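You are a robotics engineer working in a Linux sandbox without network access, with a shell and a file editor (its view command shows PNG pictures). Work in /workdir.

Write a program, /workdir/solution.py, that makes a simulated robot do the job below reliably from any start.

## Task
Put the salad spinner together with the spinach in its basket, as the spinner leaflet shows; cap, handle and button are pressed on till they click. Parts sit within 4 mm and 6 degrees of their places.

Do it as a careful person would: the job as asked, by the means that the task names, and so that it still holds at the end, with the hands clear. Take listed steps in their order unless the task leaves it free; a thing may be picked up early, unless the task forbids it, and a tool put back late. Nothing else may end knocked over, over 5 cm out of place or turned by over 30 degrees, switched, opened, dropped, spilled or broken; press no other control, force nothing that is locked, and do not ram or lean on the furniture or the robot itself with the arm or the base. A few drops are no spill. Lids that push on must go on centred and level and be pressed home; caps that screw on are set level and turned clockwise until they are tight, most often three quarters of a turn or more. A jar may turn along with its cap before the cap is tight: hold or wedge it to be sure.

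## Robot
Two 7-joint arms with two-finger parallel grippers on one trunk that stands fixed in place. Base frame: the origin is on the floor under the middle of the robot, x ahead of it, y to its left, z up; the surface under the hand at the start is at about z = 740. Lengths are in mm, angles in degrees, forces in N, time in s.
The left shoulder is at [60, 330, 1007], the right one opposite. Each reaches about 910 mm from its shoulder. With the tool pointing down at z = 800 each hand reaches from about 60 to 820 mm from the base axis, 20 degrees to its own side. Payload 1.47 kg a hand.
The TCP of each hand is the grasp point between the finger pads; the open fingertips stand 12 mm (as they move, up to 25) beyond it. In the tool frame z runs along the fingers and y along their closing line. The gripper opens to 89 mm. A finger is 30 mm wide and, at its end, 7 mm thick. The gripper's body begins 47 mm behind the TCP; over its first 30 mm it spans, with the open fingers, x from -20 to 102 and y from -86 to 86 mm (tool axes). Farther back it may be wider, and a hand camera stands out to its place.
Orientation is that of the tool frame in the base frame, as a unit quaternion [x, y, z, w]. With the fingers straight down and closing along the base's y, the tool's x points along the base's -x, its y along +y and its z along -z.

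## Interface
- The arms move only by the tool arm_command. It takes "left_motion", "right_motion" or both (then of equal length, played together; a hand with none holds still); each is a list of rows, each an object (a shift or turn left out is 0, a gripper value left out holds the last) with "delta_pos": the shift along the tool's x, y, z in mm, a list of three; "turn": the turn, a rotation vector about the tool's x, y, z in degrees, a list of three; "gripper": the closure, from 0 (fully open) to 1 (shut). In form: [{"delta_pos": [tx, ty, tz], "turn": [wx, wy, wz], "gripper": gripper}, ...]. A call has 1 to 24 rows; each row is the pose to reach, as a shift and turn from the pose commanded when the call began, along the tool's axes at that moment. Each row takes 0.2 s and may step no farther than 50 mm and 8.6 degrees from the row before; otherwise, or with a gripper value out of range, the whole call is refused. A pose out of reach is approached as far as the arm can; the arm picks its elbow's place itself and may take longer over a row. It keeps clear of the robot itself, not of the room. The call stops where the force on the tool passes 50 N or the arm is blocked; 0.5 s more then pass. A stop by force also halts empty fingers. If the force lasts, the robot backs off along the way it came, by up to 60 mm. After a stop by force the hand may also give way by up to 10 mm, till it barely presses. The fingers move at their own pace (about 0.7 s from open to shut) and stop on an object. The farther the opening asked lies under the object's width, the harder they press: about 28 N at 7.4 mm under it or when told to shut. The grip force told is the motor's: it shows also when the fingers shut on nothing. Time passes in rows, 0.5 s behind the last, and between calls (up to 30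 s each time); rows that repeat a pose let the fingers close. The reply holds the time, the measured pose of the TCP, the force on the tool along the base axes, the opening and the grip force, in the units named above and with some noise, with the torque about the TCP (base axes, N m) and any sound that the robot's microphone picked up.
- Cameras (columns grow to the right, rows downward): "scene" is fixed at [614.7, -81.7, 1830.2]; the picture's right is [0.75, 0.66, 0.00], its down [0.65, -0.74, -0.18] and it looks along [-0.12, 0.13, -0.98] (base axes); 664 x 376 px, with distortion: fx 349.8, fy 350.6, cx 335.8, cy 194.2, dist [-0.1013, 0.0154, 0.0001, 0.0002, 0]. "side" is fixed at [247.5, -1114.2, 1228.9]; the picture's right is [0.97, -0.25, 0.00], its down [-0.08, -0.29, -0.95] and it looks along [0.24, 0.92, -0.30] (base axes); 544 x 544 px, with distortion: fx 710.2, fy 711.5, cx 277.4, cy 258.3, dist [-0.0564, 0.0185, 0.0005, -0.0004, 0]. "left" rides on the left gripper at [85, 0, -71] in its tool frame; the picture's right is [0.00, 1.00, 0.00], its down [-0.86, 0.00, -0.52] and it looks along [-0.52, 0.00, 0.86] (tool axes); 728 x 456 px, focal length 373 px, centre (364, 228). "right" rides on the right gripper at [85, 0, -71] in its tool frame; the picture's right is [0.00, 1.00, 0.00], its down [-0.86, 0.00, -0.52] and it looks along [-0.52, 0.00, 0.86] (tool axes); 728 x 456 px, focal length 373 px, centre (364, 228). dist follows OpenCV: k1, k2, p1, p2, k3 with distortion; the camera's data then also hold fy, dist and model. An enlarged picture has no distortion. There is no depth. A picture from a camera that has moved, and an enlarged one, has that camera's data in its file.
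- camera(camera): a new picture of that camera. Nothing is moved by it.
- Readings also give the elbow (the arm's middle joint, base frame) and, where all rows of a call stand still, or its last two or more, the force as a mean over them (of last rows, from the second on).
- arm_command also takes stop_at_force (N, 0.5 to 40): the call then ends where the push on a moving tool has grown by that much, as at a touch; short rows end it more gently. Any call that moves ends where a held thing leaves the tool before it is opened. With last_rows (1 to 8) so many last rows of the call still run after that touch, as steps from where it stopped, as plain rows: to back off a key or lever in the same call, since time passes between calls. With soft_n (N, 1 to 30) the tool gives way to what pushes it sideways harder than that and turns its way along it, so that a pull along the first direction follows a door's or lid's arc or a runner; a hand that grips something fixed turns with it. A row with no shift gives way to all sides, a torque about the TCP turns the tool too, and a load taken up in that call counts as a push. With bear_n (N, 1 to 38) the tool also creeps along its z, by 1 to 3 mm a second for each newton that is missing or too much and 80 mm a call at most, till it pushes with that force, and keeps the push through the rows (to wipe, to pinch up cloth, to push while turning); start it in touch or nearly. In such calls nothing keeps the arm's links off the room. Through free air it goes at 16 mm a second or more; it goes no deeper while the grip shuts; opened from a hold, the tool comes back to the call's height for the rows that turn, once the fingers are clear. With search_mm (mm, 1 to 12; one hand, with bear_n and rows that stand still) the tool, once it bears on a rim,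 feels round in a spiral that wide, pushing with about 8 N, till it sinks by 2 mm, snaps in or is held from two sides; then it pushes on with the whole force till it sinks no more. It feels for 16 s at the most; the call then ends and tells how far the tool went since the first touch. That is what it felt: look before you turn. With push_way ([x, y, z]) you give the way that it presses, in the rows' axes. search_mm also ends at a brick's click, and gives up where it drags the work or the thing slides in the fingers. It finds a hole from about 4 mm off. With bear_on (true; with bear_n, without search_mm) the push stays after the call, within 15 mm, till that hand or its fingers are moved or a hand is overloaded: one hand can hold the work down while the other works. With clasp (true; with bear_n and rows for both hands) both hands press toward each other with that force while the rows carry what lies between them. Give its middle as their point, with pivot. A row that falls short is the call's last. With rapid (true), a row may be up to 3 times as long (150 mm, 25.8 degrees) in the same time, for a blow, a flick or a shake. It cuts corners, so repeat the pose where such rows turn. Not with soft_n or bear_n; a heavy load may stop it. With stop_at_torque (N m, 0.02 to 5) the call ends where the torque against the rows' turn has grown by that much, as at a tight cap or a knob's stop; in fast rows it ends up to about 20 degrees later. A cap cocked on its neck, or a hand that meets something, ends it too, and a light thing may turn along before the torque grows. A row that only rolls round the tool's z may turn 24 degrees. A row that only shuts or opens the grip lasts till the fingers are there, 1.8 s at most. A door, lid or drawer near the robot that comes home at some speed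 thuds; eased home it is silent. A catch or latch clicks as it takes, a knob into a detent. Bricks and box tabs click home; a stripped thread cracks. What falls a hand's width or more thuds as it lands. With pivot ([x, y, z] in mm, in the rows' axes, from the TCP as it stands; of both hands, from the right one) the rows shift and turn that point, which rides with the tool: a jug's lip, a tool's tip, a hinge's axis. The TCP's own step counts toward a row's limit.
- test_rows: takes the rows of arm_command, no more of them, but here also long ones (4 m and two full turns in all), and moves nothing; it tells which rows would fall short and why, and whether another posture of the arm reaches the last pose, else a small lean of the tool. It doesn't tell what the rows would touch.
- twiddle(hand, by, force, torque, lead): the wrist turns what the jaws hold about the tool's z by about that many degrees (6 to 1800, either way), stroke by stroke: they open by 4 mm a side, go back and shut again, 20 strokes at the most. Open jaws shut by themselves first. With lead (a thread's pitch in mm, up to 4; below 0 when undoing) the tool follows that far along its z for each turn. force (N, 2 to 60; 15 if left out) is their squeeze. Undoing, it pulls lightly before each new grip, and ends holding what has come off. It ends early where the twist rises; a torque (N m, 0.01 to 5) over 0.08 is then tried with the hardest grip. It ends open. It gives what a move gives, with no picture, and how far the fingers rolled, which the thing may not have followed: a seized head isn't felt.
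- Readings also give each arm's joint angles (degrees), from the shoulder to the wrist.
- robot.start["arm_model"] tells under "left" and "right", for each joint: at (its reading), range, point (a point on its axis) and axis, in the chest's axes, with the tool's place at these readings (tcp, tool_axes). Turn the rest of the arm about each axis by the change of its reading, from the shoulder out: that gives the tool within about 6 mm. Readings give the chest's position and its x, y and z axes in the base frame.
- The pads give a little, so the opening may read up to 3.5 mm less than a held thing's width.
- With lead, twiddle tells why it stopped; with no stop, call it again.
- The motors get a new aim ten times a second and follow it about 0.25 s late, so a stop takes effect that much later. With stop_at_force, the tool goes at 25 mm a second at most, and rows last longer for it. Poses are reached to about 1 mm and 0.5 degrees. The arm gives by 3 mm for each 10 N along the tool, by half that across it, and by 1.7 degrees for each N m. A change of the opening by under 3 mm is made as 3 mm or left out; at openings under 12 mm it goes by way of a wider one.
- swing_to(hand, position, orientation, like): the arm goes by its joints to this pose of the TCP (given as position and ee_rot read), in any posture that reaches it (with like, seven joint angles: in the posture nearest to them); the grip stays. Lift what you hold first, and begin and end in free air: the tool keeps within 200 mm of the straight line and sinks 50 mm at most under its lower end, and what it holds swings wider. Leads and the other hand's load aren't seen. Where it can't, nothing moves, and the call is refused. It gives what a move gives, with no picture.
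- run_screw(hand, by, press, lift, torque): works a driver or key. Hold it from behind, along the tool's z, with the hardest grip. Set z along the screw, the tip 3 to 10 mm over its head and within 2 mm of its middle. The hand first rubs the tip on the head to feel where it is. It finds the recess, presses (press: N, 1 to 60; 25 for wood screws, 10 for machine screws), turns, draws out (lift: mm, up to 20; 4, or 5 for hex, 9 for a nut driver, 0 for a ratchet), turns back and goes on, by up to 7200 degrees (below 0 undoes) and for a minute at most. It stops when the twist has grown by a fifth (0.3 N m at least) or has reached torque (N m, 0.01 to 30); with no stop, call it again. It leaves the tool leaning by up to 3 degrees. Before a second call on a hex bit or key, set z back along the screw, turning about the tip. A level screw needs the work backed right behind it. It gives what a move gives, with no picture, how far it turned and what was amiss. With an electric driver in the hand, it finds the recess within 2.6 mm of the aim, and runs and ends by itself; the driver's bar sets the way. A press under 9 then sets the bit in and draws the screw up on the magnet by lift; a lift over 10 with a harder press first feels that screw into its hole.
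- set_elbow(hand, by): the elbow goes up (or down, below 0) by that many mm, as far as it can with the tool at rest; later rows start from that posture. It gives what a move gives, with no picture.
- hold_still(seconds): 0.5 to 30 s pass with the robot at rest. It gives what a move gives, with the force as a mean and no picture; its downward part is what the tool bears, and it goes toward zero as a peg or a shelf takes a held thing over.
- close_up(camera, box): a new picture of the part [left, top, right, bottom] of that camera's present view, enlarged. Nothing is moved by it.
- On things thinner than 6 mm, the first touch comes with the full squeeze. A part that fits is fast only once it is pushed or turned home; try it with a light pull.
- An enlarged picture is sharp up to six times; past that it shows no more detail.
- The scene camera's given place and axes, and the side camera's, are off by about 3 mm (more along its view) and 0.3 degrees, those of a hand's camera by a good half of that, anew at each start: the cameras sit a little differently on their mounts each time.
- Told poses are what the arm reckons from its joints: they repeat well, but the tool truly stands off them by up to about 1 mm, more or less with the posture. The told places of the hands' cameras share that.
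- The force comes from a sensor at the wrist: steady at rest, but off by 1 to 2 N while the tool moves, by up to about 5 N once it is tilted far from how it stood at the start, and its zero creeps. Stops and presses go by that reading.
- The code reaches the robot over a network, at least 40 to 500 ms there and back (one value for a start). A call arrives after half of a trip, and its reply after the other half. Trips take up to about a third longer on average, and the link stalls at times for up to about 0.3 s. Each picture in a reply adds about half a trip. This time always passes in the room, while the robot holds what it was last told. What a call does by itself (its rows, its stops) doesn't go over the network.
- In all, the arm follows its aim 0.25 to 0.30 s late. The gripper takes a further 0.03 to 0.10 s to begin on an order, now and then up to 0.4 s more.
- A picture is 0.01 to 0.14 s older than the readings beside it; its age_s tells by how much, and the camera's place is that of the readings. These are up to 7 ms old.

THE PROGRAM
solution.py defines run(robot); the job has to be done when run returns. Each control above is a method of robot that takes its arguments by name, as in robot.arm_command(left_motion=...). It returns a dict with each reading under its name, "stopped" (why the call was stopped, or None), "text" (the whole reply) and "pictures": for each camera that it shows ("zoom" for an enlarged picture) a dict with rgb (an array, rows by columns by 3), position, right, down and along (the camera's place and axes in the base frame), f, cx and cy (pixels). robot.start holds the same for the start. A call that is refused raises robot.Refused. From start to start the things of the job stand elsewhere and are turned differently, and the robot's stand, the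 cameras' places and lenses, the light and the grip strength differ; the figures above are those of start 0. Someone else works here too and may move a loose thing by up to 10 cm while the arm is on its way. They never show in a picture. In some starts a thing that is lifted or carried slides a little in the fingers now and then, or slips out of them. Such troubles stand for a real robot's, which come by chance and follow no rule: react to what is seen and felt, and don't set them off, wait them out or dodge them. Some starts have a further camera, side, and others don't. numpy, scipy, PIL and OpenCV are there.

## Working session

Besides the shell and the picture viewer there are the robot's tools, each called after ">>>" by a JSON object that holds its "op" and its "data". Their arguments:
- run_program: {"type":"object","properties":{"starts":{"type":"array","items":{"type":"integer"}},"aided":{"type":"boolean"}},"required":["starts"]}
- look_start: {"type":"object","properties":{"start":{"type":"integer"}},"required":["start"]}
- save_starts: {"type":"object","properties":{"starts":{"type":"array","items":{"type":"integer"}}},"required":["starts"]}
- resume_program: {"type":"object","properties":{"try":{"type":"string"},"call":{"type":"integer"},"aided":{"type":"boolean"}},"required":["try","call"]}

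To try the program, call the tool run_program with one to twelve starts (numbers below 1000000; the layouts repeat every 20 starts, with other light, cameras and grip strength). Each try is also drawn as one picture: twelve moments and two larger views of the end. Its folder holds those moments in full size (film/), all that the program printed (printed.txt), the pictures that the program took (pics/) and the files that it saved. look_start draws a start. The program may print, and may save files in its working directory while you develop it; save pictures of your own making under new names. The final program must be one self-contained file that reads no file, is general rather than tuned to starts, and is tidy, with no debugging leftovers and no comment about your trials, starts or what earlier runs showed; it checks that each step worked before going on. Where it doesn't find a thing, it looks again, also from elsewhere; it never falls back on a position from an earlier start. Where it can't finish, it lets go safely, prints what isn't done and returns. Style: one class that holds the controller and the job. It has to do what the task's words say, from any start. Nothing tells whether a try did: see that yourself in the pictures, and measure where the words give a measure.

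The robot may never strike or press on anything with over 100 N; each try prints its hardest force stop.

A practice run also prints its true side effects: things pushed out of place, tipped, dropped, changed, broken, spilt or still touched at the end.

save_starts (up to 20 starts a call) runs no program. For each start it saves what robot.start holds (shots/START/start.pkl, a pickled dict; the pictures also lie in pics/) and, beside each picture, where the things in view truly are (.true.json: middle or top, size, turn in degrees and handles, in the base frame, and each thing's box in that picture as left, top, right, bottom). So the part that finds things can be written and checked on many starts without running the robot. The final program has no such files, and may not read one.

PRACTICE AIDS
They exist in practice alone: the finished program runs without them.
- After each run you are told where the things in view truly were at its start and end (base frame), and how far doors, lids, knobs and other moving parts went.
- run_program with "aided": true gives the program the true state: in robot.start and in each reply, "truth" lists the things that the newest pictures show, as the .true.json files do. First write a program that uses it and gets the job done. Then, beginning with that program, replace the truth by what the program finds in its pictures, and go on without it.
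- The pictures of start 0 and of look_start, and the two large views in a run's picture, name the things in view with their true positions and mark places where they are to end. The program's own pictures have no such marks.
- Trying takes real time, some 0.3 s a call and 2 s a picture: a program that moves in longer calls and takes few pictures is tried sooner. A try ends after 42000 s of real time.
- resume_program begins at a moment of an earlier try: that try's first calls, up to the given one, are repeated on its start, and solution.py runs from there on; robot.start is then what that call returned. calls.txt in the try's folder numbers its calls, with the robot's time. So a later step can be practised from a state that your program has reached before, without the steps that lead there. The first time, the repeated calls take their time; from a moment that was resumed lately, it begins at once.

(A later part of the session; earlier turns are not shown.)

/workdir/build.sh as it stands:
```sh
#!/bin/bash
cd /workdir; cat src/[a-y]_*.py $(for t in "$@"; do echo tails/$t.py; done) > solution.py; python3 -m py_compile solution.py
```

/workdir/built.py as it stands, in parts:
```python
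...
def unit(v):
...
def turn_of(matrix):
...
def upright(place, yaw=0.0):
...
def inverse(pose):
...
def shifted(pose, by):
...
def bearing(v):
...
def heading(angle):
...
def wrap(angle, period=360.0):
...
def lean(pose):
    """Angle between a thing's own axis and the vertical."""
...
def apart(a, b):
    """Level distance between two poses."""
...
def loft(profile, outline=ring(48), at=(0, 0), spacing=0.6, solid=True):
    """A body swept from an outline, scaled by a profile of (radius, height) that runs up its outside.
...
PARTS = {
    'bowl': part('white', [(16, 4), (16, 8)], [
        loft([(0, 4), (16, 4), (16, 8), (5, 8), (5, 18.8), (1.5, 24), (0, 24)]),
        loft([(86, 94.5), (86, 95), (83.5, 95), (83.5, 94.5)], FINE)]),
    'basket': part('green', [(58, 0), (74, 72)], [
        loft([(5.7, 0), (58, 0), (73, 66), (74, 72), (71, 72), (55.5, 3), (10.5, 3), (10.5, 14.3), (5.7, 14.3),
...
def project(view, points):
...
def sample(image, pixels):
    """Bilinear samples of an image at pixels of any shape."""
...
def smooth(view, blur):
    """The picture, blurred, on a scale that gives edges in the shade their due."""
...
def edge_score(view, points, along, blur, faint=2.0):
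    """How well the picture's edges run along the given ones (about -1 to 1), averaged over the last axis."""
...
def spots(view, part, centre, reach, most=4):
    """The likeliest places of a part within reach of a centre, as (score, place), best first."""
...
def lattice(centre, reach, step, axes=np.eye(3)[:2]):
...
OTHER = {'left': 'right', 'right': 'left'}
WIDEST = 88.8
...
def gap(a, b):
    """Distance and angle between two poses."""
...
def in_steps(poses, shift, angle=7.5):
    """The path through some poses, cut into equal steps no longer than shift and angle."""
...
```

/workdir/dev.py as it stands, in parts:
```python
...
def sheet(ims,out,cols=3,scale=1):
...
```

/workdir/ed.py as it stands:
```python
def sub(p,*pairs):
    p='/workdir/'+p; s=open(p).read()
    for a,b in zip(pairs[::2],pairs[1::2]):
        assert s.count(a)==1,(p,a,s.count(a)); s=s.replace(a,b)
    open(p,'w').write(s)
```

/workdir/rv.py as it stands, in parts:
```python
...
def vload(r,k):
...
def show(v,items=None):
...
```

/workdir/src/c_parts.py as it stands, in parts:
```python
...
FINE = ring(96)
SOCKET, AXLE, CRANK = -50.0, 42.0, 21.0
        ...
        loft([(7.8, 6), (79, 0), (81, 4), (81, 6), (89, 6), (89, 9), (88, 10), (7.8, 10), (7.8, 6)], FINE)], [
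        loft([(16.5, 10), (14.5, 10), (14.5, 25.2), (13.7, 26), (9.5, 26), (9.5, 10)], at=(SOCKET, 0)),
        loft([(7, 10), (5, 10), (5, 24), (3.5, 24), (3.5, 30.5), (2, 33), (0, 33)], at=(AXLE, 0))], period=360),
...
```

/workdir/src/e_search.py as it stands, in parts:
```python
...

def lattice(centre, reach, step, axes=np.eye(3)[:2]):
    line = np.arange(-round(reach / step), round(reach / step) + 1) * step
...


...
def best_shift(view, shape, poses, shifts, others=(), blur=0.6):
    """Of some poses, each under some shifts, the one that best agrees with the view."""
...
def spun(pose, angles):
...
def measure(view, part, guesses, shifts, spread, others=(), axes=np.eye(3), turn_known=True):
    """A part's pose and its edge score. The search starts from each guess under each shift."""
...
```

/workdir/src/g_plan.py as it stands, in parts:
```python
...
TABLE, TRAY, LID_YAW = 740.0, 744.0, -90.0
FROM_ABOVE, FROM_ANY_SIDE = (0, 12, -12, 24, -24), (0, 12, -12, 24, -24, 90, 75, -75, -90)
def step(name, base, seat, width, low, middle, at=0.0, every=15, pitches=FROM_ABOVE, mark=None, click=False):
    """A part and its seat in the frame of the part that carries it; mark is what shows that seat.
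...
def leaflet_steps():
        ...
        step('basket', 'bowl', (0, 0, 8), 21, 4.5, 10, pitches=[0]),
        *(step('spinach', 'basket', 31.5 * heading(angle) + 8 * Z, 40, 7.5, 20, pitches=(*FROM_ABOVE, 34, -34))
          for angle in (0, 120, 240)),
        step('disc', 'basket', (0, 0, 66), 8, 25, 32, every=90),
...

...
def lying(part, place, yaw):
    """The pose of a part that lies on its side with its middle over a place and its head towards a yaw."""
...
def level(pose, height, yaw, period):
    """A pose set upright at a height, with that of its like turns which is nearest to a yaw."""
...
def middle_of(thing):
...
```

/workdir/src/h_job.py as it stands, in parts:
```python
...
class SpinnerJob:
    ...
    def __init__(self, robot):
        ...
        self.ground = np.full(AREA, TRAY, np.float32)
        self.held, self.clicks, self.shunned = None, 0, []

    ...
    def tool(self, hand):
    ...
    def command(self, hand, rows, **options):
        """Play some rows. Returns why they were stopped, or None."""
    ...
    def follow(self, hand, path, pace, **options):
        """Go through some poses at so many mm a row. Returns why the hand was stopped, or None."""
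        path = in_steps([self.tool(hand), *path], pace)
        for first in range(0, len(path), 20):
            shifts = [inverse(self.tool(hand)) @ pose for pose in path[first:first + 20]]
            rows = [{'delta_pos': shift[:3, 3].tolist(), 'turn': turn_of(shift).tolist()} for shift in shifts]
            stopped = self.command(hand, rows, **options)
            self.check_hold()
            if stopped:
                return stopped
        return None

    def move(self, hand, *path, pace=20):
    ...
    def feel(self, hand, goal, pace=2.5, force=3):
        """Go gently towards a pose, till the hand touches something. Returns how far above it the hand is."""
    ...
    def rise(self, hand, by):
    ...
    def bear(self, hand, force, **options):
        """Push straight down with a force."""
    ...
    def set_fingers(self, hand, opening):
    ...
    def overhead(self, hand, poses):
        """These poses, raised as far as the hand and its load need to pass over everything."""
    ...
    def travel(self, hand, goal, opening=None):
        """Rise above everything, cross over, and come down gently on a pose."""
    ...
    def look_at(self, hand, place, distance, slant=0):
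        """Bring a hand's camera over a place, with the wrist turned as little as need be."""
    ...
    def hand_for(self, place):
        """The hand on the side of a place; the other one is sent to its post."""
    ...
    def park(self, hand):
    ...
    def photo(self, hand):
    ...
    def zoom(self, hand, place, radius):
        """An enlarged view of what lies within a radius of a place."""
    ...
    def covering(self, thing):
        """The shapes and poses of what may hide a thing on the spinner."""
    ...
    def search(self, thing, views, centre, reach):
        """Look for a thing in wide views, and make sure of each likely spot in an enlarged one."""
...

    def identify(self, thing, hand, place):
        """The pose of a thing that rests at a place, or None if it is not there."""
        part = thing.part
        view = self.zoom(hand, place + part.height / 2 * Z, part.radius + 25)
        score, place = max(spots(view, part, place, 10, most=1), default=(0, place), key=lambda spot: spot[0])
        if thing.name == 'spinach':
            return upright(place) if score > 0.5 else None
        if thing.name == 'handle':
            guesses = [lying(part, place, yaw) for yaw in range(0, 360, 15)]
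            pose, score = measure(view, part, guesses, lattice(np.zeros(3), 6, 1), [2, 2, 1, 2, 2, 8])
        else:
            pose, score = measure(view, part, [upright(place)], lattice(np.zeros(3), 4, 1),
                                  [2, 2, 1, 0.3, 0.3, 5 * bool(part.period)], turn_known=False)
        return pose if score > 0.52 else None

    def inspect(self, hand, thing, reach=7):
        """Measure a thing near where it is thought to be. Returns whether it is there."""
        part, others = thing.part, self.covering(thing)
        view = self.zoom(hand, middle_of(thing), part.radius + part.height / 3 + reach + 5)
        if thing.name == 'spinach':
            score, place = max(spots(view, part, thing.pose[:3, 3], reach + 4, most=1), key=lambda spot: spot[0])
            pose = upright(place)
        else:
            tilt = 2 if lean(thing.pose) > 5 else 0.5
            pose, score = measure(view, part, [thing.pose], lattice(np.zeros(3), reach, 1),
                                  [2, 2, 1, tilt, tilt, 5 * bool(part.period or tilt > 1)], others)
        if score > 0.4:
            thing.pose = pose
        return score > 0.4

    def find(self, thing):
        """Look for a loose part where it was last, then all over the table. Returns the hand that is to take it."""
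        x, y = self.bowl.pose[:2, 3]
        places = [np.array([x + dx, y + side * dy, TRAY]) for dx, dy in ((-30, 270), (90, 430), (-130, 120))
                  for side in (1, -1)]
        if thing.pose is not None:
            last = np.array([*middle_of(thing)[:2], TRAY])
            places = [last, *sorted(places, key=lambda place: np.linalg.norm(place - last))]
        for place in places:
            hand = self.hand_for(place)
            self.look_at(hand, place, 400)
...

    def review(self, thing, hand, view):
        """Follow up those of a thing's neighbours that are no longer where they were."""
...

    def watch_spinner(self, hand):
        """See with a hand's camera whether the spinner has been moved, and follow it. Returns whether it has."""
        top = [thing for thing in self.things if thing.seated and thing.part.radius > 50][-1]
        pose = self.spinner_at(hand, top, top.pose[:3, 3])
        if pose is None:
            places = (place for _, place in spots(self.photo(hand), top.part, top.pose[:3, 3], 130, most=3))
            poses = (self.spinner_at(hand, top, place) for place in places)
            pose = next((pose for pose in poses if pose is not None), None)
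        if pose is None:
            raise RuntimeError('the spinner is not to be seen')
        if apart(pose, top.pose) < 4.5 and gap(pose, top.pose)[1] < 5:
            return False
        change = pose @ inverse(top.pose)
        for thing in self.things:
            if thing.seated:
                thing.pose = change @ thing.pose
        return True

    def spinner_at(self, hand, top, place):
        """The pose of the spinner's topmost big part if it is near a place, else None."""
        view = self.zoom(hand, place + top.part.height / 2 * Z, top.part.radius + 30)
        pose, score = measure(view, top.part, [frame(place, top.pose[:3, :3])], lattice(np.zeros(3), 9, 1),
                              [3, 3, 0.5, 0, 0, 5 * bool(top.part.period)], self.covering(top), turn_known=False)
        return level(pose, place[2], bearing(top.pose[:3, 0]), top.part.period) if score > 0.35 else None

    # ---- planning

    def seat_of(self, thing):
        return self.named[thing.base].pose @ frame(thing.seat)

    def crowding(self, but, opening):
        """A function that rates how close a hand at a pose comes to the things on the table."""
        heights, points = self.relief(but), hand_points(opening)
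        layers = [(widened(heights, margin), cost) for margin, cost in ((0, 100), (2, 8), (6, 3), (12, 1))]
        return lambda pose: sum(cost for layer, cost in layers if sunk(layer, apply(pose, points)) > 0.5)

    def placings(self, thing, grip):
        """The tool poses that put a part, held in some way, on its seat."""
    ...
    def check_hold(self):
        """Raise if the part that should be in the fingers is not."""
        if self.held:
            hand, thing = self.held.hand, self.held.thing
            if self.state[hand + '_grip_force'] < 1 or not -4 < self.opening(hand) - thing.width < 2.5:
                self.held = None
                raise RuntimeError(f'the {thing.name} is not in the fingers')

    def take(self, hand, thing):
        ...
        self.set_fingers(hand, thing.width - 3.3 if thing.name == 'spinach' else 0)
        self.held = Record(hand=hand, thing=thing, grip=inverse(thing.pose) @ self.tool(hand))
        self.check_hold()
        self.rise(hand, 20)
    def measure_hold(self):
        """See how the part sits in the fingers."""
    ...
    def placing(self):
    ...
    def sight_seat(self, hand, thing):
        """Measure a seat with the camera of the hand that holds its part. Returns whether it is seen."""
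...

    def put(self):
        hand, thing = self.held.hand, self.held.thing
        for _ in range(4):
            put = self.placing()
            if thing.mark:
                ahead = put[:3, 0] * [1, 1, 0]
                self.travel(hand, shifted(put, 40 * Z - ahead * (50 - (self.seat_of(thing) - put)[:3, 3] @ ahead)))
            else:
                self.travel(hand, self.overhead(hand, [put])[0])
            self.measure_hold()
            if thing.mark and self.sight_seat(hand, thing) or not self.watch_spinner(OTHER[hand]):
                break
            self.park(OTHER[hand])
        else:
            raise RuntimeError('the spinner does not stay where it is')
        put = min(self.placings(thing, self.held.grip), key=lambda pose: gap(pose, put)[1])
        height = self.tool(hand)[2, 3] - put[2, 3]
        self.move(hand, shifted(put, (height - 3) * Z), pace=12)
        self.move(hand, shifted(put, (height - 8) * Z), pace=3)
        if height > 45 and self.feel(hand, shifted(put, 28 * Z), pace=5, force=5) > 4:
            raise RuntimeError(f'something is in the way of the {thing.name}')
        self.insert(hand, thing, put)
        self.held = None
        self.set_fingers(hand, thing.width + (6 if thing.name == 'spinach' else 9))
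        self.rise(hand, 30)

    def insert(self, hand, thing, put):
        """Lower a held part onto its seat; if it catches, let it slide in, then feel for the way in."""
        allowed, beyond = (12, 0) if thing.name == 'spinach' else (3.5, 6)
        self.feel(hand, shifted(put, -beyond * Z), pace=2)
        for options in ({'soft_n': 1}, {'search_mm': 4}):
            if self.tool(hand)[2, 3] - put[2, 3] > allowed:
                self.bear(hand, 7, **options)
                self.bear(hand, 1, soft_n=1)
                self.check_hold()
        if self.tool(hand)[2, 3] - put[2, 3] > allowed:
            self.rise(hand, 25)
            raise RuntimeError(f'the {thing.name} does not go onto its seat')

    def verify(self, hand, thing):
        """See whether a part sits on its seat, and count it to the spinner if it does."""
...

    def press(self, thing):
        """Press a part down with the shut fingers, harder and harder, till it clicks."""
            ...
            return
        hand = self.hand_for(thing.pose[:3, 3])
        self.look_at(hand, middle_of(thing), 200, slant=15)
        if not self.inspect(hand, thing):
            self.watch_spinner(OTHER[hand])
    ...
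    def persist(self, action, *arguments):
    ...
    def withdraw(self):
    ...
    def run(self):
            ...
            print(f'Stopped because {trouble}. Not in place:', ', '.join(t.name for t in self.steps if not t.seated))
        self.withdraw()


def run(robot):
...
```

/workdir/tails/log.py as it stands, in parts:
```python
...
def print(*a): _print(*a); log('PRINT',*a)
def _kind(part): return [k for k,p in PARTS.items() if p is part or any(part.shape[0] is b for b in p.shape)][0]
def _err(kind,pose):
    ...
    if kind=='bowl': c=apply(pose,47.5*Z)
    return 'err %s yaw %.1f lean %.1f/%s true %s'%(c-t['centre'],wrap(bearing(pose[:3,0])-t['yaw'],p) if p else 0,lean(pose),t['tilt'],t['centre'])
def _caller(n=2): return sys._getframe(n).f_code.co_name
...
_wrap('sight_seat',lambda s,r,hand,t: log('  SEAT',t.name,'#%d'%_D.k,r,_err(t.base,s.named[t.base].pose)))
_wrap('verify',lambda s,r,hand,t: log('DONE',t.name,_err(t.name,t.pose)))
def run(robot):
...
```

View /workdir/v.png

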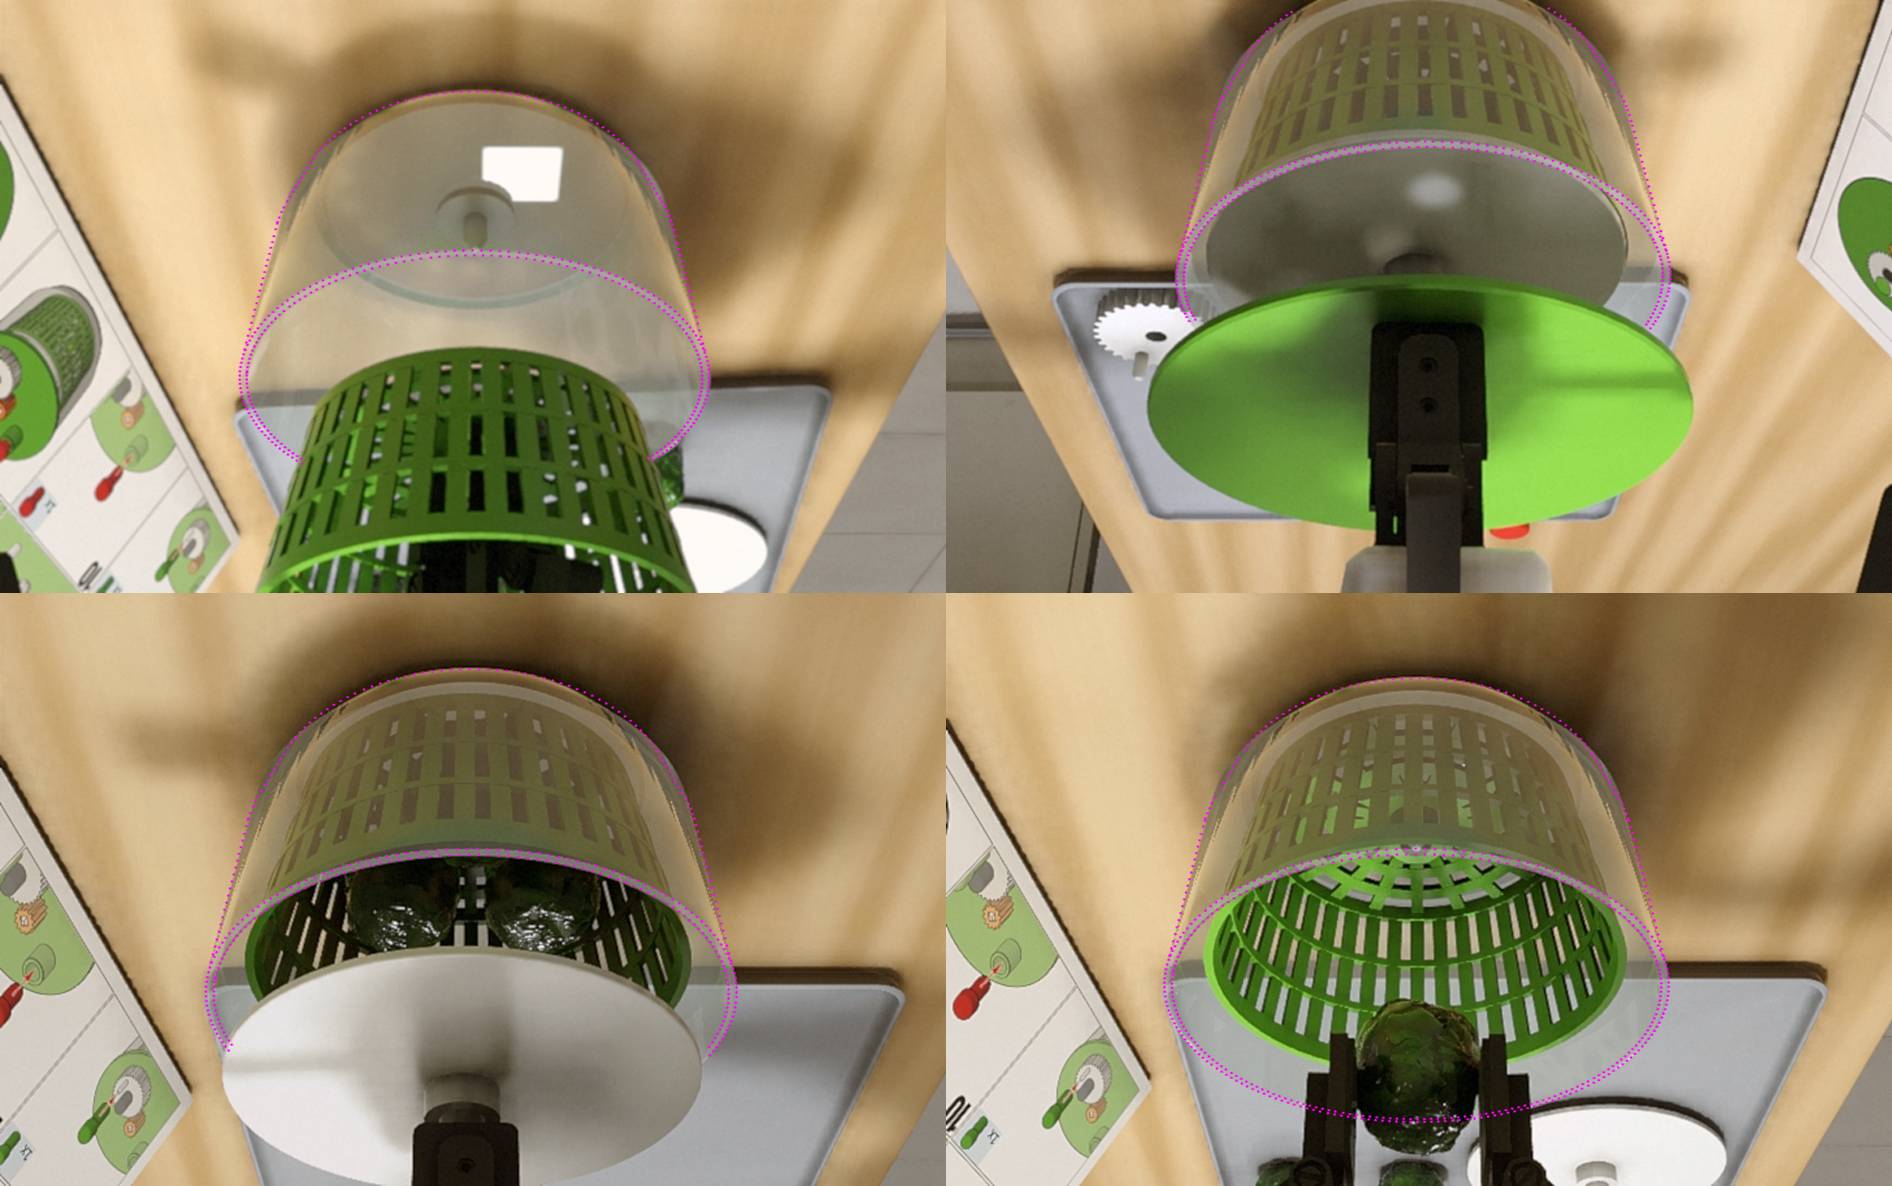

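```bash
cd /workdir && cat > t18.py <<'EOF'
from rv import *
import os
ims=[]
for r in ['018_start3','018_start0']:
  for k in range(20,45):
    v=vload(r,k)
    if v.why[0]!='verify' and not (v.why[1]=='gauge_base'): continue
    b=[t for t in v.truth if t['name'].endswith('basket')][0]['centre']; c=np.array([b[0],b[1],751.])
    r_=spots(v,PARTS['spinach'],c,42,most=4)
    print(r,k,v.why,[(round(float(s),2),*np.round(p[:2]).tolist()) for s,p in r_],[t['centre'][:2] for t in v.truth if 'spinach' in t['name']])
    ims.append(show(v,[(PARTS['spinach'].shape,upright(p)) for s,p in r_[:3]]))
sheet(ims,'v.png',4,0.65)
EOF
python3 t18.py
```

```text
018_start3 29 ('verify', 'run') [(0.64, 620.0, -14.0), (0.37, 598.0, 14.0), (0.37, 608.0, 41.0), (0.29, 586.0, 66.0)] [[681.0, 406.0], [615.0, 381.0], [618.0, -15.0]]
018_start3 34 ('verify', 'run') [(0.52, 652.0, 37.0), (0.31, 603.0, -15.0), (0.31, 581.0, 52.0), (0.2, 631.0, 15.0)] [[681.0, 406.0], [656.0, 40.0], [618.0, -15.0]]
018_start3 39 ('verify', 'run') [(0.8, 592.0, 36.0), (0.54, 651.0, 36.0), (0.46, 619.0, -14.0), (0.31, 581.0, 67.0)] [[592.0, 36.0], [656.0, 39.0], [618.0, -15.0]]
018_start3 40 ('inspect', 'gauge_base') [(0.48, 652.0, 38.0), (0.34, 593.0, 36.0), (0.34, 621.0, -13.0), (0.33, 663.0, -19.0)] [[592.0, 36.0], [656.0, 39.0], [618.0, -15.0]]
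018_start0 28 ('verify', 'run') [(0.68, 584.0, 61.0), (0.44, 563.0, 103.0), (0.37, 589.0, 118.0), (0.33, 617.0, 58.0)] [[659.0, 424.0], [588.0, 425.0], [584.0, 60.0]]
018_start0 33 ('verify', 'run') [(0.87, 611.0, 109.0), (0.41, 583.0, 62.0), (0.31, 583.0, 124.0), (0.23, 544.0, 127.0)] [[659.0, 424.0], [611.0, 110.0], [584.0, 60.0]]
018_start0 38 ('verify', 'run') [(0.91, 559.0, 111.0), (0.84, 608.0, 109.0), (0.57, 582.0, 60.0), (0.21, 544.0, 67.0)] [[560.0, 110.0], [611.0, 110.0], [584.0, 60.0]]
018_start0 39 ('inspect', 'gauge_base') [(0.9, 611.0, 111.0), (0.46, 561.0, 108.0), (0.35, 585.0, 62.0), (0.22, 548.0, 136.0)] [[560.0, 110.0], [611.0, 110.0], [584.0, 60.0]]
```

View /workdir/v.png

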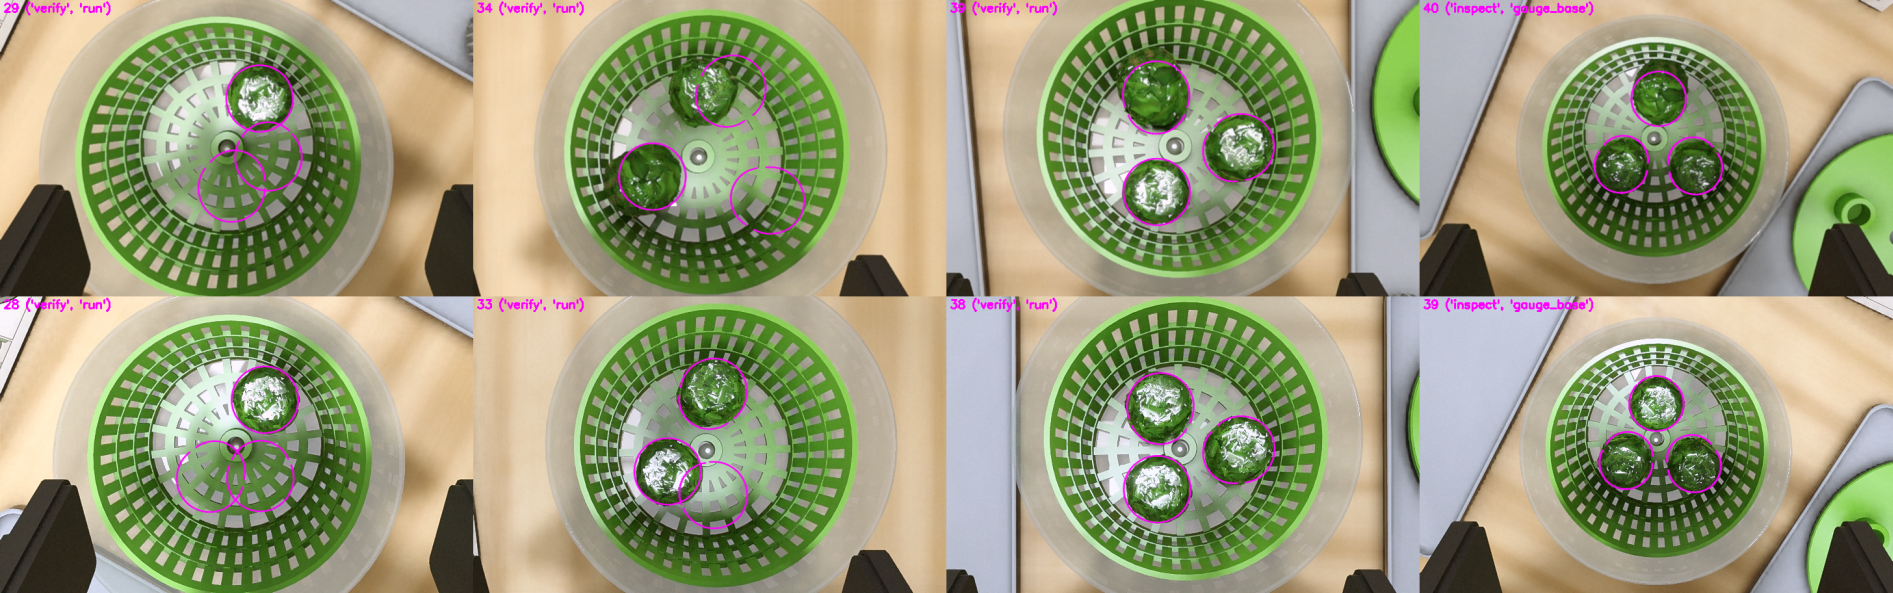

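```bash
cd /workdir && cat > t18.py <<'EOF'
from rv import *
def bare(view,centre,angles):
    patch=lattice(np.zeros(3),13,0.8); patch=patch[np.linalg.norm(patch,axis=1)<13]
    points=np.array([centre+36*heading(a)+patch for a in angles])
    outward=unit(points-centre)
    return sum(edge_score(view,points,way,1.0) for way in (outward,np.cross(Z,outward)))
for r in ['018_start3','018_start0']:
  for k in range(20,45):
    v=vload(r,k)
    if v.why[0]!='verify' and not (v.why[1] in('gauge_base','verify')): continue
    b=[t for t in v.truth if t['name'].endswith('basket')][0]['centre']; c=np.array([b[0],b[1],751.])
    print(r,k,[round(bearing(np.array(t['centre'])-c))%360//15 for t in v.truth if 'spinach' in t['name'] and t['centre'][2]>768],(bare(v,c,range(0,360,15))*100).astype(int))
EOF
python3 t18.py
```

```text
018_start3 23 [] [1 3 4 4 4 3 2 3 3 5 6 6 7 6 6 7 8 8 7 5 1 2 5 5]
018_start3 29 [17] [ 6  5  4  4  3  3  4  4  5  5  7  6  7  5  5  5 -2 -5 -6 -4  0  3  4  6]
018_start3 34 [1, 17] [-6 -7 -7 -5  0  5  8  7  6  5  3  4  4  3  2  4 -1 -7 -9 -4  0  0  0 -4]
018_start3 39 [10, 1, 17] [-6 -8 -6 -2  2  5  5  5  0 -7 -5 -6 -5  0  1  0 -2 -5 -9 -4 -1  0  1 -2]
018_start3 40 [10, 1, 17] [-6 -7 -7 -6  0  3  4  4  0 -5 -7 -7 -7 -1  3  7 -1 -8 -7 -3  1  1  0 -3]
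018_start0 23 [] [2 5 5 4 3 3 1 2 4 4 4 5 6 7 6 6 5 5 5 5 5 3 3 2]
018_start0 28 [17] [ 6  6  6  4  5  6  7  6  5  5  4  5  4  5  5 -1 -7 -8 -7 -7 -2  2  5  5]
018_start0 33 [2, 17] [ -7 -10  -8  -9  -8  -1   3   5   3   2   2   2   3   3   2  -1  -4  -8  -7  -8  -3   0  -1  -4]
018_start0 38 [9, 2, 17] [ -5  -8  -8 -11  -5  -1   4   2  -3  -9  -8  -9  -8  -2   1  -2  -8  -9  -8  -4  -2   0   0  -1]
018_start0 39 [9, 2, 17] [ -9 -10  -8  -9  -9  -3   1   1  -2  -7  -9 -13  -9   0   4   0  -5  -9 -10 -10  -3   1   0  -5]
```

```bash
cd /workdir && cat > t18.py <<'EOF'
from rv import *
def bare(view,centre,angles,blur,d):
    patch=lattice(np.zeros(3),14,0.6); patch=patch[np.linalg.norm(patch,axis=1)<14]
    points=np.array([centre+36*heading(a)+patch for a in angles])
    outward=unit(points-centre); im=smooth(view,blur)[...,2]
    a,b=(sample(im,project(view,points+d*w))-sample(im,project(view,points-d*w)) for w in (outward,np.cross(Z,outward)))
    w=np.hypot(a,b)
    return (w*np.cos(4*np.arctan2(a,b))).sum(1)/w.sum(1)
for r in ['018_start3','018_start0']:
  for k in range(20,45):
    v=vload(r,k)
    if v.why[0]!='verify' and not (v.why[1] in('gauge_base','verify')): continue
    b=[t for t in v.truth if t['name'].endswith('basket')][0]['centre']; c=np.array([b[0],b[1],751.])
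    print(r,k,[round(bearing(np.array(t['centre'])-c))%360//15 for t in v.truth if 'spinach' in t['name'] and t['centre'][2]>768],(bare(v,c,range(0,360,15),1,.4)*100).astype(int))
EOF
python3 t18.py
```

```text
018_start3 23 [] [39 42 45 51 47 41 37 43 48 52 56 59 58 58 57 57 60 59 59 52 43 41 46 47]
018_start3 29 [17] [52 46 46 48 50 50 52 52 58 59 60 65 63 62 58 40  5  3 -3  3 12 36 52 54]
018_start3 34 [1, 17] [ 0  0  1  9 29 41 55 52 50 46 42 47 52 53 52 49 21  0 -8  1 24 37 25  8]
018_start3 39 [10, 1, 17] [ 3 -1  0 17 30 55 59 32  6 -5  7  1  1 16 29 27  5  0 -5  2 12 21 34 13]
018_start3 40 [10, 1, 17] [-1  2  3  1  9 31 46 43 18  6  9  6  6 27 47 51 27 -1 -2  6 31 46 27 15]
018_start0 23 [] [32 41 50 52 42 32 31 42 51 55 59 60 64 62 61 62 60 62 60 58 55 51 47 38]
018_start0 28 [17] [57 51 51 53 56 62 63 63 67 64 65 65 66 65 51 15 -1  0  3 -1 10 28 54 55]
018_start0 33 [2, 17] [-17 -10  -4  -1 -15   4  27  48  42  40  44  48  53  54  49  18   6   1   3  -2   4  30  11  -2]
018_start0 38 [9, 2, 17] [  0   0   1 -11  -8  10  35  13  -1 -11  -1  -5  -5  16  36  11  -3  -2   2   9  18  32  28  13]
018_start0 39 [9, 2, 17] [-19  -8   3  -5 -22 -13   6  19   6 -10  -4  -8   6  40  52  40  15  -5  -5  -6   8  34  16 -14]
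```

```bash
cd /workdir && python3 - <<'EOF'
from ed import sub
sub('src/c_parts.py','''at=(SOCKET, 0)),''','''at=(SOCKET, 0)),''')
s=open('src/c_parts.py').read().rstrip()+'''
BOWL_FROM_ASIDE = part('white', [], [
    loft([(0, 0), (62, 0), (73, 10), (80, 32), (86, 95), (83.5, 95), (83.5, 94.5)], FINE, solid=False)])
'''
open('src/c_parts.py','w').write(s)
sub('src/e_search.py','''def lattice(''','''def spinach_bearings(view, basket):
    """Where spinach hides the rings and spokes of the basket's floor, as bearings from its hub."""
    patch, angles = lattice(np.zeros(3), 14, 0.6), np.arange(0, 360, 5)
    offsets = np.array([36 * heading(angle) + patch[np.linalg.norm(patch, axis=1) < 14] for angle in angles])
    points, outward, image = basket[:3, 3] + 3 * Z + offsets, unit(offsets), smooth(view, 1.0)[..., 2]
    a, b = (sample(image, project(view, points + 0.4 * way)) - sample(image, project(view, points - 0.4 * way))
            for way in (outward, np.cross(Z, outward)))
    order = (np.hypot(a, b) * np.cos(4 * np.arctan2(a, b))).sum(1) / (np.hypot(a, b).sum(1) + 1e-6)
    order, found = ndimage.uniform_filter1d(np.maximum(order, 0.03), 13, mode='wrap'), []
    while order.min() < 0.18:
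        found.append(angles[order.argmin()])
        order[np.abs(wrap(angles - found[-1])) < 65] = 1
    return found


def lattice(''')
sub('src/h_job.py',
'''        path = in_steps([self.tool(hand), *path], pace)
        for first in range(0, len(path), 20):
            shifts = [inverse(self.tool(hand)) @ pose for pose in path[first:first + 20]]
            rows = [{'delta_pos': shift[:3, 3].tolist(), 'turn': turn_of(shift).tolist()} for shift in shifts]
            stopped = self.command(hand, rows, **options)
            self.check_hold()
            if stopped:
                return stopped
        return None
''','''        while path:
            path = in_steps([self.tool(hand), *path], pace)
            shifts = [inverse(self.tool(hand)) @ pose for pose in path[:24]]
            rows = [{'delta_pos': shift[:3, 3].tolist(), 'turn': turn_of(shift).tolist()} for shift in shifts]
            stopped = self.command(hand, rows, **options)
            self.check_hold()
            if stopped and 'left the tool' not in stopped:
                return stopped
            path = path[1 + np.argmin([sum(gap(self.tool(hand), pose)) for pose in path]) if stopped else 24:]
        return None
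''')
s=open('src/h_job.py').read()
a=s.index('    def identify'); b=s.index('    def review')
s=s[:a]+'''    def identify(self, thing, hand, place):
        """The pose of a thing that rests at a place, or None if it is not there."""
        part = thing.part
        view = self.zoom(hand, place + part.height / 2 * Z, part.radius + 25)
        score, place = max(spots(view, part, place, 10, most=1), default=(0, place), key=lambda spot: spot[0])
        if thing.name == 'spinach':
            return upright(place) if score > 0.5 else None
        fits = [measure(view, part, [upright(place)], lattice(np.zeros(3), 4, 1),
                        [2, 2, 1, 0.3, 0.3, 5 * bool(part.period)], turn_known=False)]
        if part.radius < 15:
            guesses = [lying(part, place, yaw) for yaw in range(0, 360, 15)]
            fits.append(measure(view, part, guesses, lattice(np.zeros(3), 6, 1), [2, 2, 1, 2, 2, 8]))
        pose, score = max(fits, key=lambda found: found[1])
        return pose if score > 0.52 else None

    def inspect(self, hand, thing, reach=7, tilt=0.5):
        """Measure a thing near where it is thought to be. Returns whether it is there."""
        part = thing.part
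        view = self.zoom(hand, middle_of(thing), part.radius + part.height / 3 + reach + 5)
        if thing.name == 'spinach':
            return any(score > 0.4 and np.linalg.norm(place - thing.pose[:3, 3]) < reach
                       for score, place in spots(view, part, thing.pose[:3, 3], reach + 4, most=1))
        tilt = max(tilt, 2 * (lean(thing.pose) > 2))
        pose, score = measure(view, part, [thing.pose], lattice(np.zeros(3), reach, 1),
                              [2, 2, 1 + tilt, tilt, tilt, 5 * bool(part.period or lean(thing.pose) > 5)],
                              self.covering(thing))
        if score > 0.4:
            thing.pose = pose
        return score > 0.4

    def over_spinner(self, thing):
        return thing.pose is not None and apart(thing.pose, self.bowl.pose) < 85

    def find(self, thing):
        """Look for a loose part where it was last, then all over the table. Returns the hand that is to take it."""
        x, y = self.bowl.pose[:2, 3]
        places = [np.array([x + dx, y + side * dy, TRAY]) for dx, dy in ((-30, 270), (90, 430), (-130, 120))
                  for side in (1, -1)]
        if thing.pose is not None:
            last = np.array([*middle_of(thing)[:2], TRAY])
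            places = [last, *sorted(places, key=lambda place: np.linalg.norm(place - last))]
        for place in places:
            hand = self.hand_for(place)
            self.look_at(hand, place, 400)
            view = self.photo(hand)
            if self.search(thing, {hand: view}, place, 40) or self.search(thing, {hand: view}, place, 330):
                self.review(thing, hand, view)
                return self.hand_for(middle_of(thing))
        raise RuntimeError(f'the {thing.name} is not to be seen')

'''+s[b:]
a=s.index('    def watch_spinner'); b=s.index('    # ---- planning')
s=s[:a]+'''    def watch_spinner(self, hand):
        """See from a hand's post whether the spinner has been moved, and follow it. Returns whether it has."""
        self.park(hand)
        pose = self.bowl_near(hand, self.bowl.pose)
        if pose is None:
            pose = self.bowl_near(hand, best_shift(self.photo(hand), BOWL_FROM_ASIDE.shape, [self.bowl.pose],
                                                   lattice(np.zeros(3), 130, 2.5), self.covering(self.bowl), blur=1.5))
        if pose is None:
            raise RuntimeError('the spinner is not to be seen')
        if apart(pose, self.bowl.pose) < 4:
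            return False
        self.move_spinner(upright([*pose[:2, 3], TABLE], bearing(pose[:3, 0])))
        top = self.named['lid' if self.named['lid'].seated else 'disc']
        if top.seated:
            view = self.zoom(hand, middle_of(top), top.part.radius + 20)
            pose, score = measure(view, top.part, [top.pose], np.zeros((1, 3)), [2, 2, 1, 0, 0, 5],
                                  self.covering(top), turn_known=False)
            angle = wrap(bearing(pose[:3, 0]) - bearing(top.pose[:3, 0]), top.part.period) * (score > 0.4)
            self.move_spinner(*spun(self.bowl.pose, [angle]))
        return True

    def bowl_near(self, hand, guess):
        view = self.zoom(hand, guess[:3, 3] + 45 * Z, 110)
        pose, score = measure(view, BOWL_FROM_ASIDE, [guess], lattice(np.zeros(3), 10, 1), [3, 3, 0.5, 0, 0, 0],
                              self.covering(self.bowl))
        return pose if score > 0.36 else None

    def move_spinner(self, pose):
        """Note that the bowl has a new pose, and all that sits in it too."""
        change = pose @ inverse(self.bowl.pose)
        for thing in self.things:
            if thing.seated:
                thing.pose = change @ thing.pose

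'''+s[b:]
a=s.index('    def put(self)'); b=s.index('    def press(')
s=s[:a]+'''    def put(self):
        hand, thing = self.held.hand, self.held.thing
        for _ in range(4):
            put = self.placing()
            if thing.mark:
                ahead = put[:3, 0] * [1, 1, 0]
                self.travel(hand, shifted(put, 40 * Z - ahead * (50 - (self.seat_of(thing) - put)[:3, 3] @ ahead)))
            else:
                self.travel(hand, self.overhead(hand, [put])[0])
            self.measure_hold()
            if thing.mark and self.sight_seat(hand, thing) or not self.watch_spinner(OTHER[hand]):
                break
        else:
            raise RuntimeError('the spinner does not stay where it is')
        put = min(self.placings(thing, self.held.grip), key=lambda pose: gap(pose, put)[1])
        height = self.tool(hand)[2, 3] - put[2, 3]
        self.move(hand, shifted(put, (height - 3) * Z), pace=12)
        self.move(hand, shifted(put, (height - 8) * Z), pace=3)
        if height > 45 and self.feel(hand, shifted(put, 28 * Z), pace=5, force=5) > 4:
            raise RuntimeError(f'something is in the way of the {thing.name}')
        self.insert(hand, thing, put)
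        self.let_go()

    def insert(self, hand, thing, put):
        """Lower a held part onto its seat; if it catches, let it slide in, then feel for the way in."""
        if thing.name == 'spinach':
            short, allowed = self.feel(hand, put, pace=2), 12
        else:
            short, allowed = self.feel(hand, shifted(put, -6 * Z), pace=2) - 6, 3.5
            for enough, options in ((2, {'soft_n': 1}), (allowed, {'search_mm': 4})):
                if short > enough:
                    self.bear(hand, 7, **options)
                    self.bear(hand, 1, soft_n=1)
                    self.check_hold()
                    short = self.tool(hand)[2, 3] - put[2, 3]
        if short > allowed:
            self.rise(hand, 25)
            raise RuntimeError(f'the {thing.name} does not go onto its seat')

    def let_go(self):
        hand, thing, self.held = self.held.hand, self.held.thing, None
        self.set_fingers(hand, thing.width + (6 if thing.name == 'spinach' else 9))
        self.rise(hand, 30)

    def confirm(self, hand, thing):
        """See whether a part sits on its seat, and count it to the spinner if it does. Returns whether it is seen."""
        if thing.name == 'spinach':
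            return self.count_spinach(hand, thing)
        seat, part = self.seat_of(thing), thing.part
        self.look_at(hand, middle_of(thing), 190 + 1.3 * part.radius, slant=15)
        if not self.inspect(hand, thing, tilt=2):
            return False
        proud = thing.pose[2, 3] - seat[2, 3] + part.radius * np.radians(lean(thing.pose))
        if apart(thing.pose, seat) < 8 and proud < 4.2:
            thing.pose = level(thing.pose, seat[2, 3], bearing(seat[:3, 0]), part.period)
            if not thing.mark:
                self.move_spinner(shifted(self.bowl.pose, (thing.pose - self.bowl.pose)[:3, 3] * [1, 1, 0]))
            thing.seated = True
        return True

    def count_spinach(self, hand, thing):
        """See whether one more bunch is in the basket, and choose a free seat for the next."""
        basket, bunches = self.named['basket'].pose, [other for other in self.steps if other.name == 'spinach']
        self.look_at(hand, basket[:3, 3], 300)
        bearings = spinach_bearings(self.zoom(hand, basket[:3, 3], 65), basket)
        thing.seated = len(bearings) > bunches.index(thing)
        free = max(range(0, 360, 5), key=lambda angle: min([120, *np.abs(wrap(np.subtract(bearings, angle)))]))
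        for bunch in bunches:
            if bunch.seated and bearings:
                bunch.pose = upright(basket[:3, 3] + 33 * heading(bearings.pop(0)) + 3 * Z)
            else:
                bunch.seat = 31.5 * heading(free - bearing(basket[:3, 0])) + 8 * Z
        return thing.seated

    def assemble(self, thing):
        if not self.held:
            hand = self.last_hand
            if self.over_spinner(thing):
                self.watch_spinner(OTHER[hand])
            if not (self.over_spinner(thing) and self.confirm(hand, thing)):
                if not thing.mark and thing.name != 'spinach':
                    self.gauge_base(thing)
                hand = self.find(thing)
            if thing.seated:
                return
            self.take(hand, thing)
        self.put()
        self.confirm(self.last_hand, thing)
        if not thing.seated:
            raise RuntimeError(f'the {thing.name} is not seen on its seat')

    def gauge_base(self, thing):
        """Measure a seat that its part will hide, with the hand that is going to bring the part."""
        base = self.named[thing.base]
        hand = self.hand_for(middle_of(thing) if thing.pose is not None else self.bowl.pose[:3, 3])
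        self.look_at(hand, middle_of(base), 320, slant=10)
        before = base.pose
        if self.inspect(hand, base):
            base.pose = level(base.pose, before[2, 3], bearing(before[:3, 0]), base.part.period)
        else:
            self.watch_spinner(OTHER[hand])

'''+s[b:]
open('src/h_job.py','w').write(s)
sub('src/h_job.py','self.held, self.clicks, self.shunned = None, 0, []',"self.held, self.last_hand, self.clicks, self.shunned = None, 'left', 0, []",
'''        self.held = Record(hand=hand, thing=thing, grip=inverse(thing.pose) @ self.tool(hand))
''','''        self.held = Record(hand=hand, thing=thing, grip=inverse(thing.pose) @ self.tool(hand), origin=thing.pose)
        self.last_hand, thing.clicks = hand, self.clicks
''',
'''        if self.held:
            hand = self.held.hand
            self.held = None
            self.set_fingers(hand, WIDEST)
''','''        """Put back what is still held, and take the hands clear."""
        if self.held:
            hand, goal = self.held.hand, self.held.origin @ self.held.grip
            self.travel(hand, shifted(goal, 30 * Z))
            self.feel(hand, shifted(goal, -3 * Z))
            self.let_go()
''',
'''        hand = self.hand_for(thing.pose[:3, 3])
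        self.look_at(hand, middle_of(thing), 200, slant=15)
''','''        hand = self.last_hand
        self.look_at(hand, middle_of(thing), 200, slant=15)
''',
'''        self.withdraw()

''','''        try:
            self.persist(self.withdraw)
        except RuntimeError as trouble:
            print(f'The hands may not be clear: {trouble}.')

''')
sub('src/g_plan.py','''        *(step('spinach', 'basket', 31.5 * heading(angle) + 8 * Z, 40, 7.5, 20, pitches=(*FROM_ABOVE, 34, -34))
          for angle in (0, 120, 240)),''','''        *(step('spinach', 'basket', (31.5, 0, 8), 40, 7.5, 20, pitches=(*FROM_ABOVE, 34, -34)) for _ in range(3)),''')
sub('src/h_job.py','thing.seated = len(bearings) > bunches.index(thing)','thing.seated = len(bearings) > sum(bunch.seated for bunch in bunches)')
sub('tails/log.py',"def _kind(part): return [","def _kind(part): return 'bowl' if part is BOWL_FROM_ASIDE else [",
"_wrap('verify',lambda s,r,hand,t: log('DONE',t.name,_err(t.name,t.pose)))","""_wrap('confirm',lambda s,r,hand,t: log('DONE' if t.seated else 'NOTDONE',r,t.name,_err(t.name,t.pose)))
_sb=spinach_bearings
def spinach_bearings(view,b):
    r=_sb(view,b); log('  BEARINGS','#%d'%view.k,[int(a) for a in r],[(round(bearing(np.array(t['centre'])-b[:3,3]))%360,t['centre'][2],t['tilt']) for t in _D.truth if 'spinach' in t['name']]); return r""",
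"return 'err %s yaw %.1f lean %.1f/%s true %s'%(c-t['centre'],","return 'z %.1f err %s yaw %.1f lean %.1f/%s true %s'%(pose[2,3],c-t['centre'],")
EOF
cat > t19.py <<'EOF'
from rv import *
for r in ['018_start3','018_start0']:
  for k in range(20,45):
    v=vload(r,k)
    if v.why[0]!='verify' and not (v.why[1] in('gauge_base','verify')): continue
    b=[t for t in v.truth if t['name'].endswith('basket')][0]['centre']; c=np.array([b[0],b[1],748.])
    print(r,k,[round(bearing(np.array(t['centre'])-c))%360 for t in v.truth if 'spinach' in t['name'] and t['centre'][2]>768],spinach_bearings(v,upright(c)))
EOF
python3 t19.py; ./build.sh log
```

```text
018_start3 23 [] []
018_start3 29 [266] [np.int64(270)]
018_start3 34 [25, 266] [np.int64(15), np.int64(270)]
018_start3 39 [158, 23, 266] [np.int64(155), np.int64(265), np.int64(15)]
018_start3 40 [158, 23, 266] [np.int64(25), np.int64(155), np.int64(270)]
018_start0 23 [] []
018_start0 28 [268] [np.int64(265)]
018_start0 33 [30, 268] [np.int64(15), np.int64(270)]
018_start0 38 [149, 30, 268] [np.int64(25), np.int64(150), np.int64(260)]
018_start0 39 [149, 30, 268] [np.int64(10), np.int64(150), np.int64(275), np.int64(75)]
```

```bash
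cd /workdir && python3 - <<'EOF'
from ed import sub
sub('src/e_search.py','''    order, found = ndimage.uniform_filter1d(np.maximum(order, 0.03), 13, mode='wrap'), []
    while order.min() < 0.18:
        found.append(angles[order.argmin()])
        order[np.abs(wrap(angles - found[-1])) < 65] = 1
    return found
''','''    order = ndimage.gaussian_filter1d(order, 3.5, mode='wrap')
    return angles[(order < 0.19) & (order == ndimage.minimum_filter1d(order, 15, mode='wrap'))].tolist()
''')
EOF
python3 t19.py; ./build.sh log
```

```text
018_start3 23 [] []
018_start3 29 [266] [270]
018_start3 34 [25, 266] [15, 270]
018_start3 39 [158, 23, 266] [15, 150, 265]
018_start3 40 [158, 23, 266] [20, 155, 270]
018_start0 23 [] []
018_start0 28 [268] [260]
018_start0 33 [30, 268] [10, 275]
018_start0 38 [149, 30, 268] [45, 145, 255]
018_start0 39 [149, 30, 268] [5, 60, 150, 275]
```

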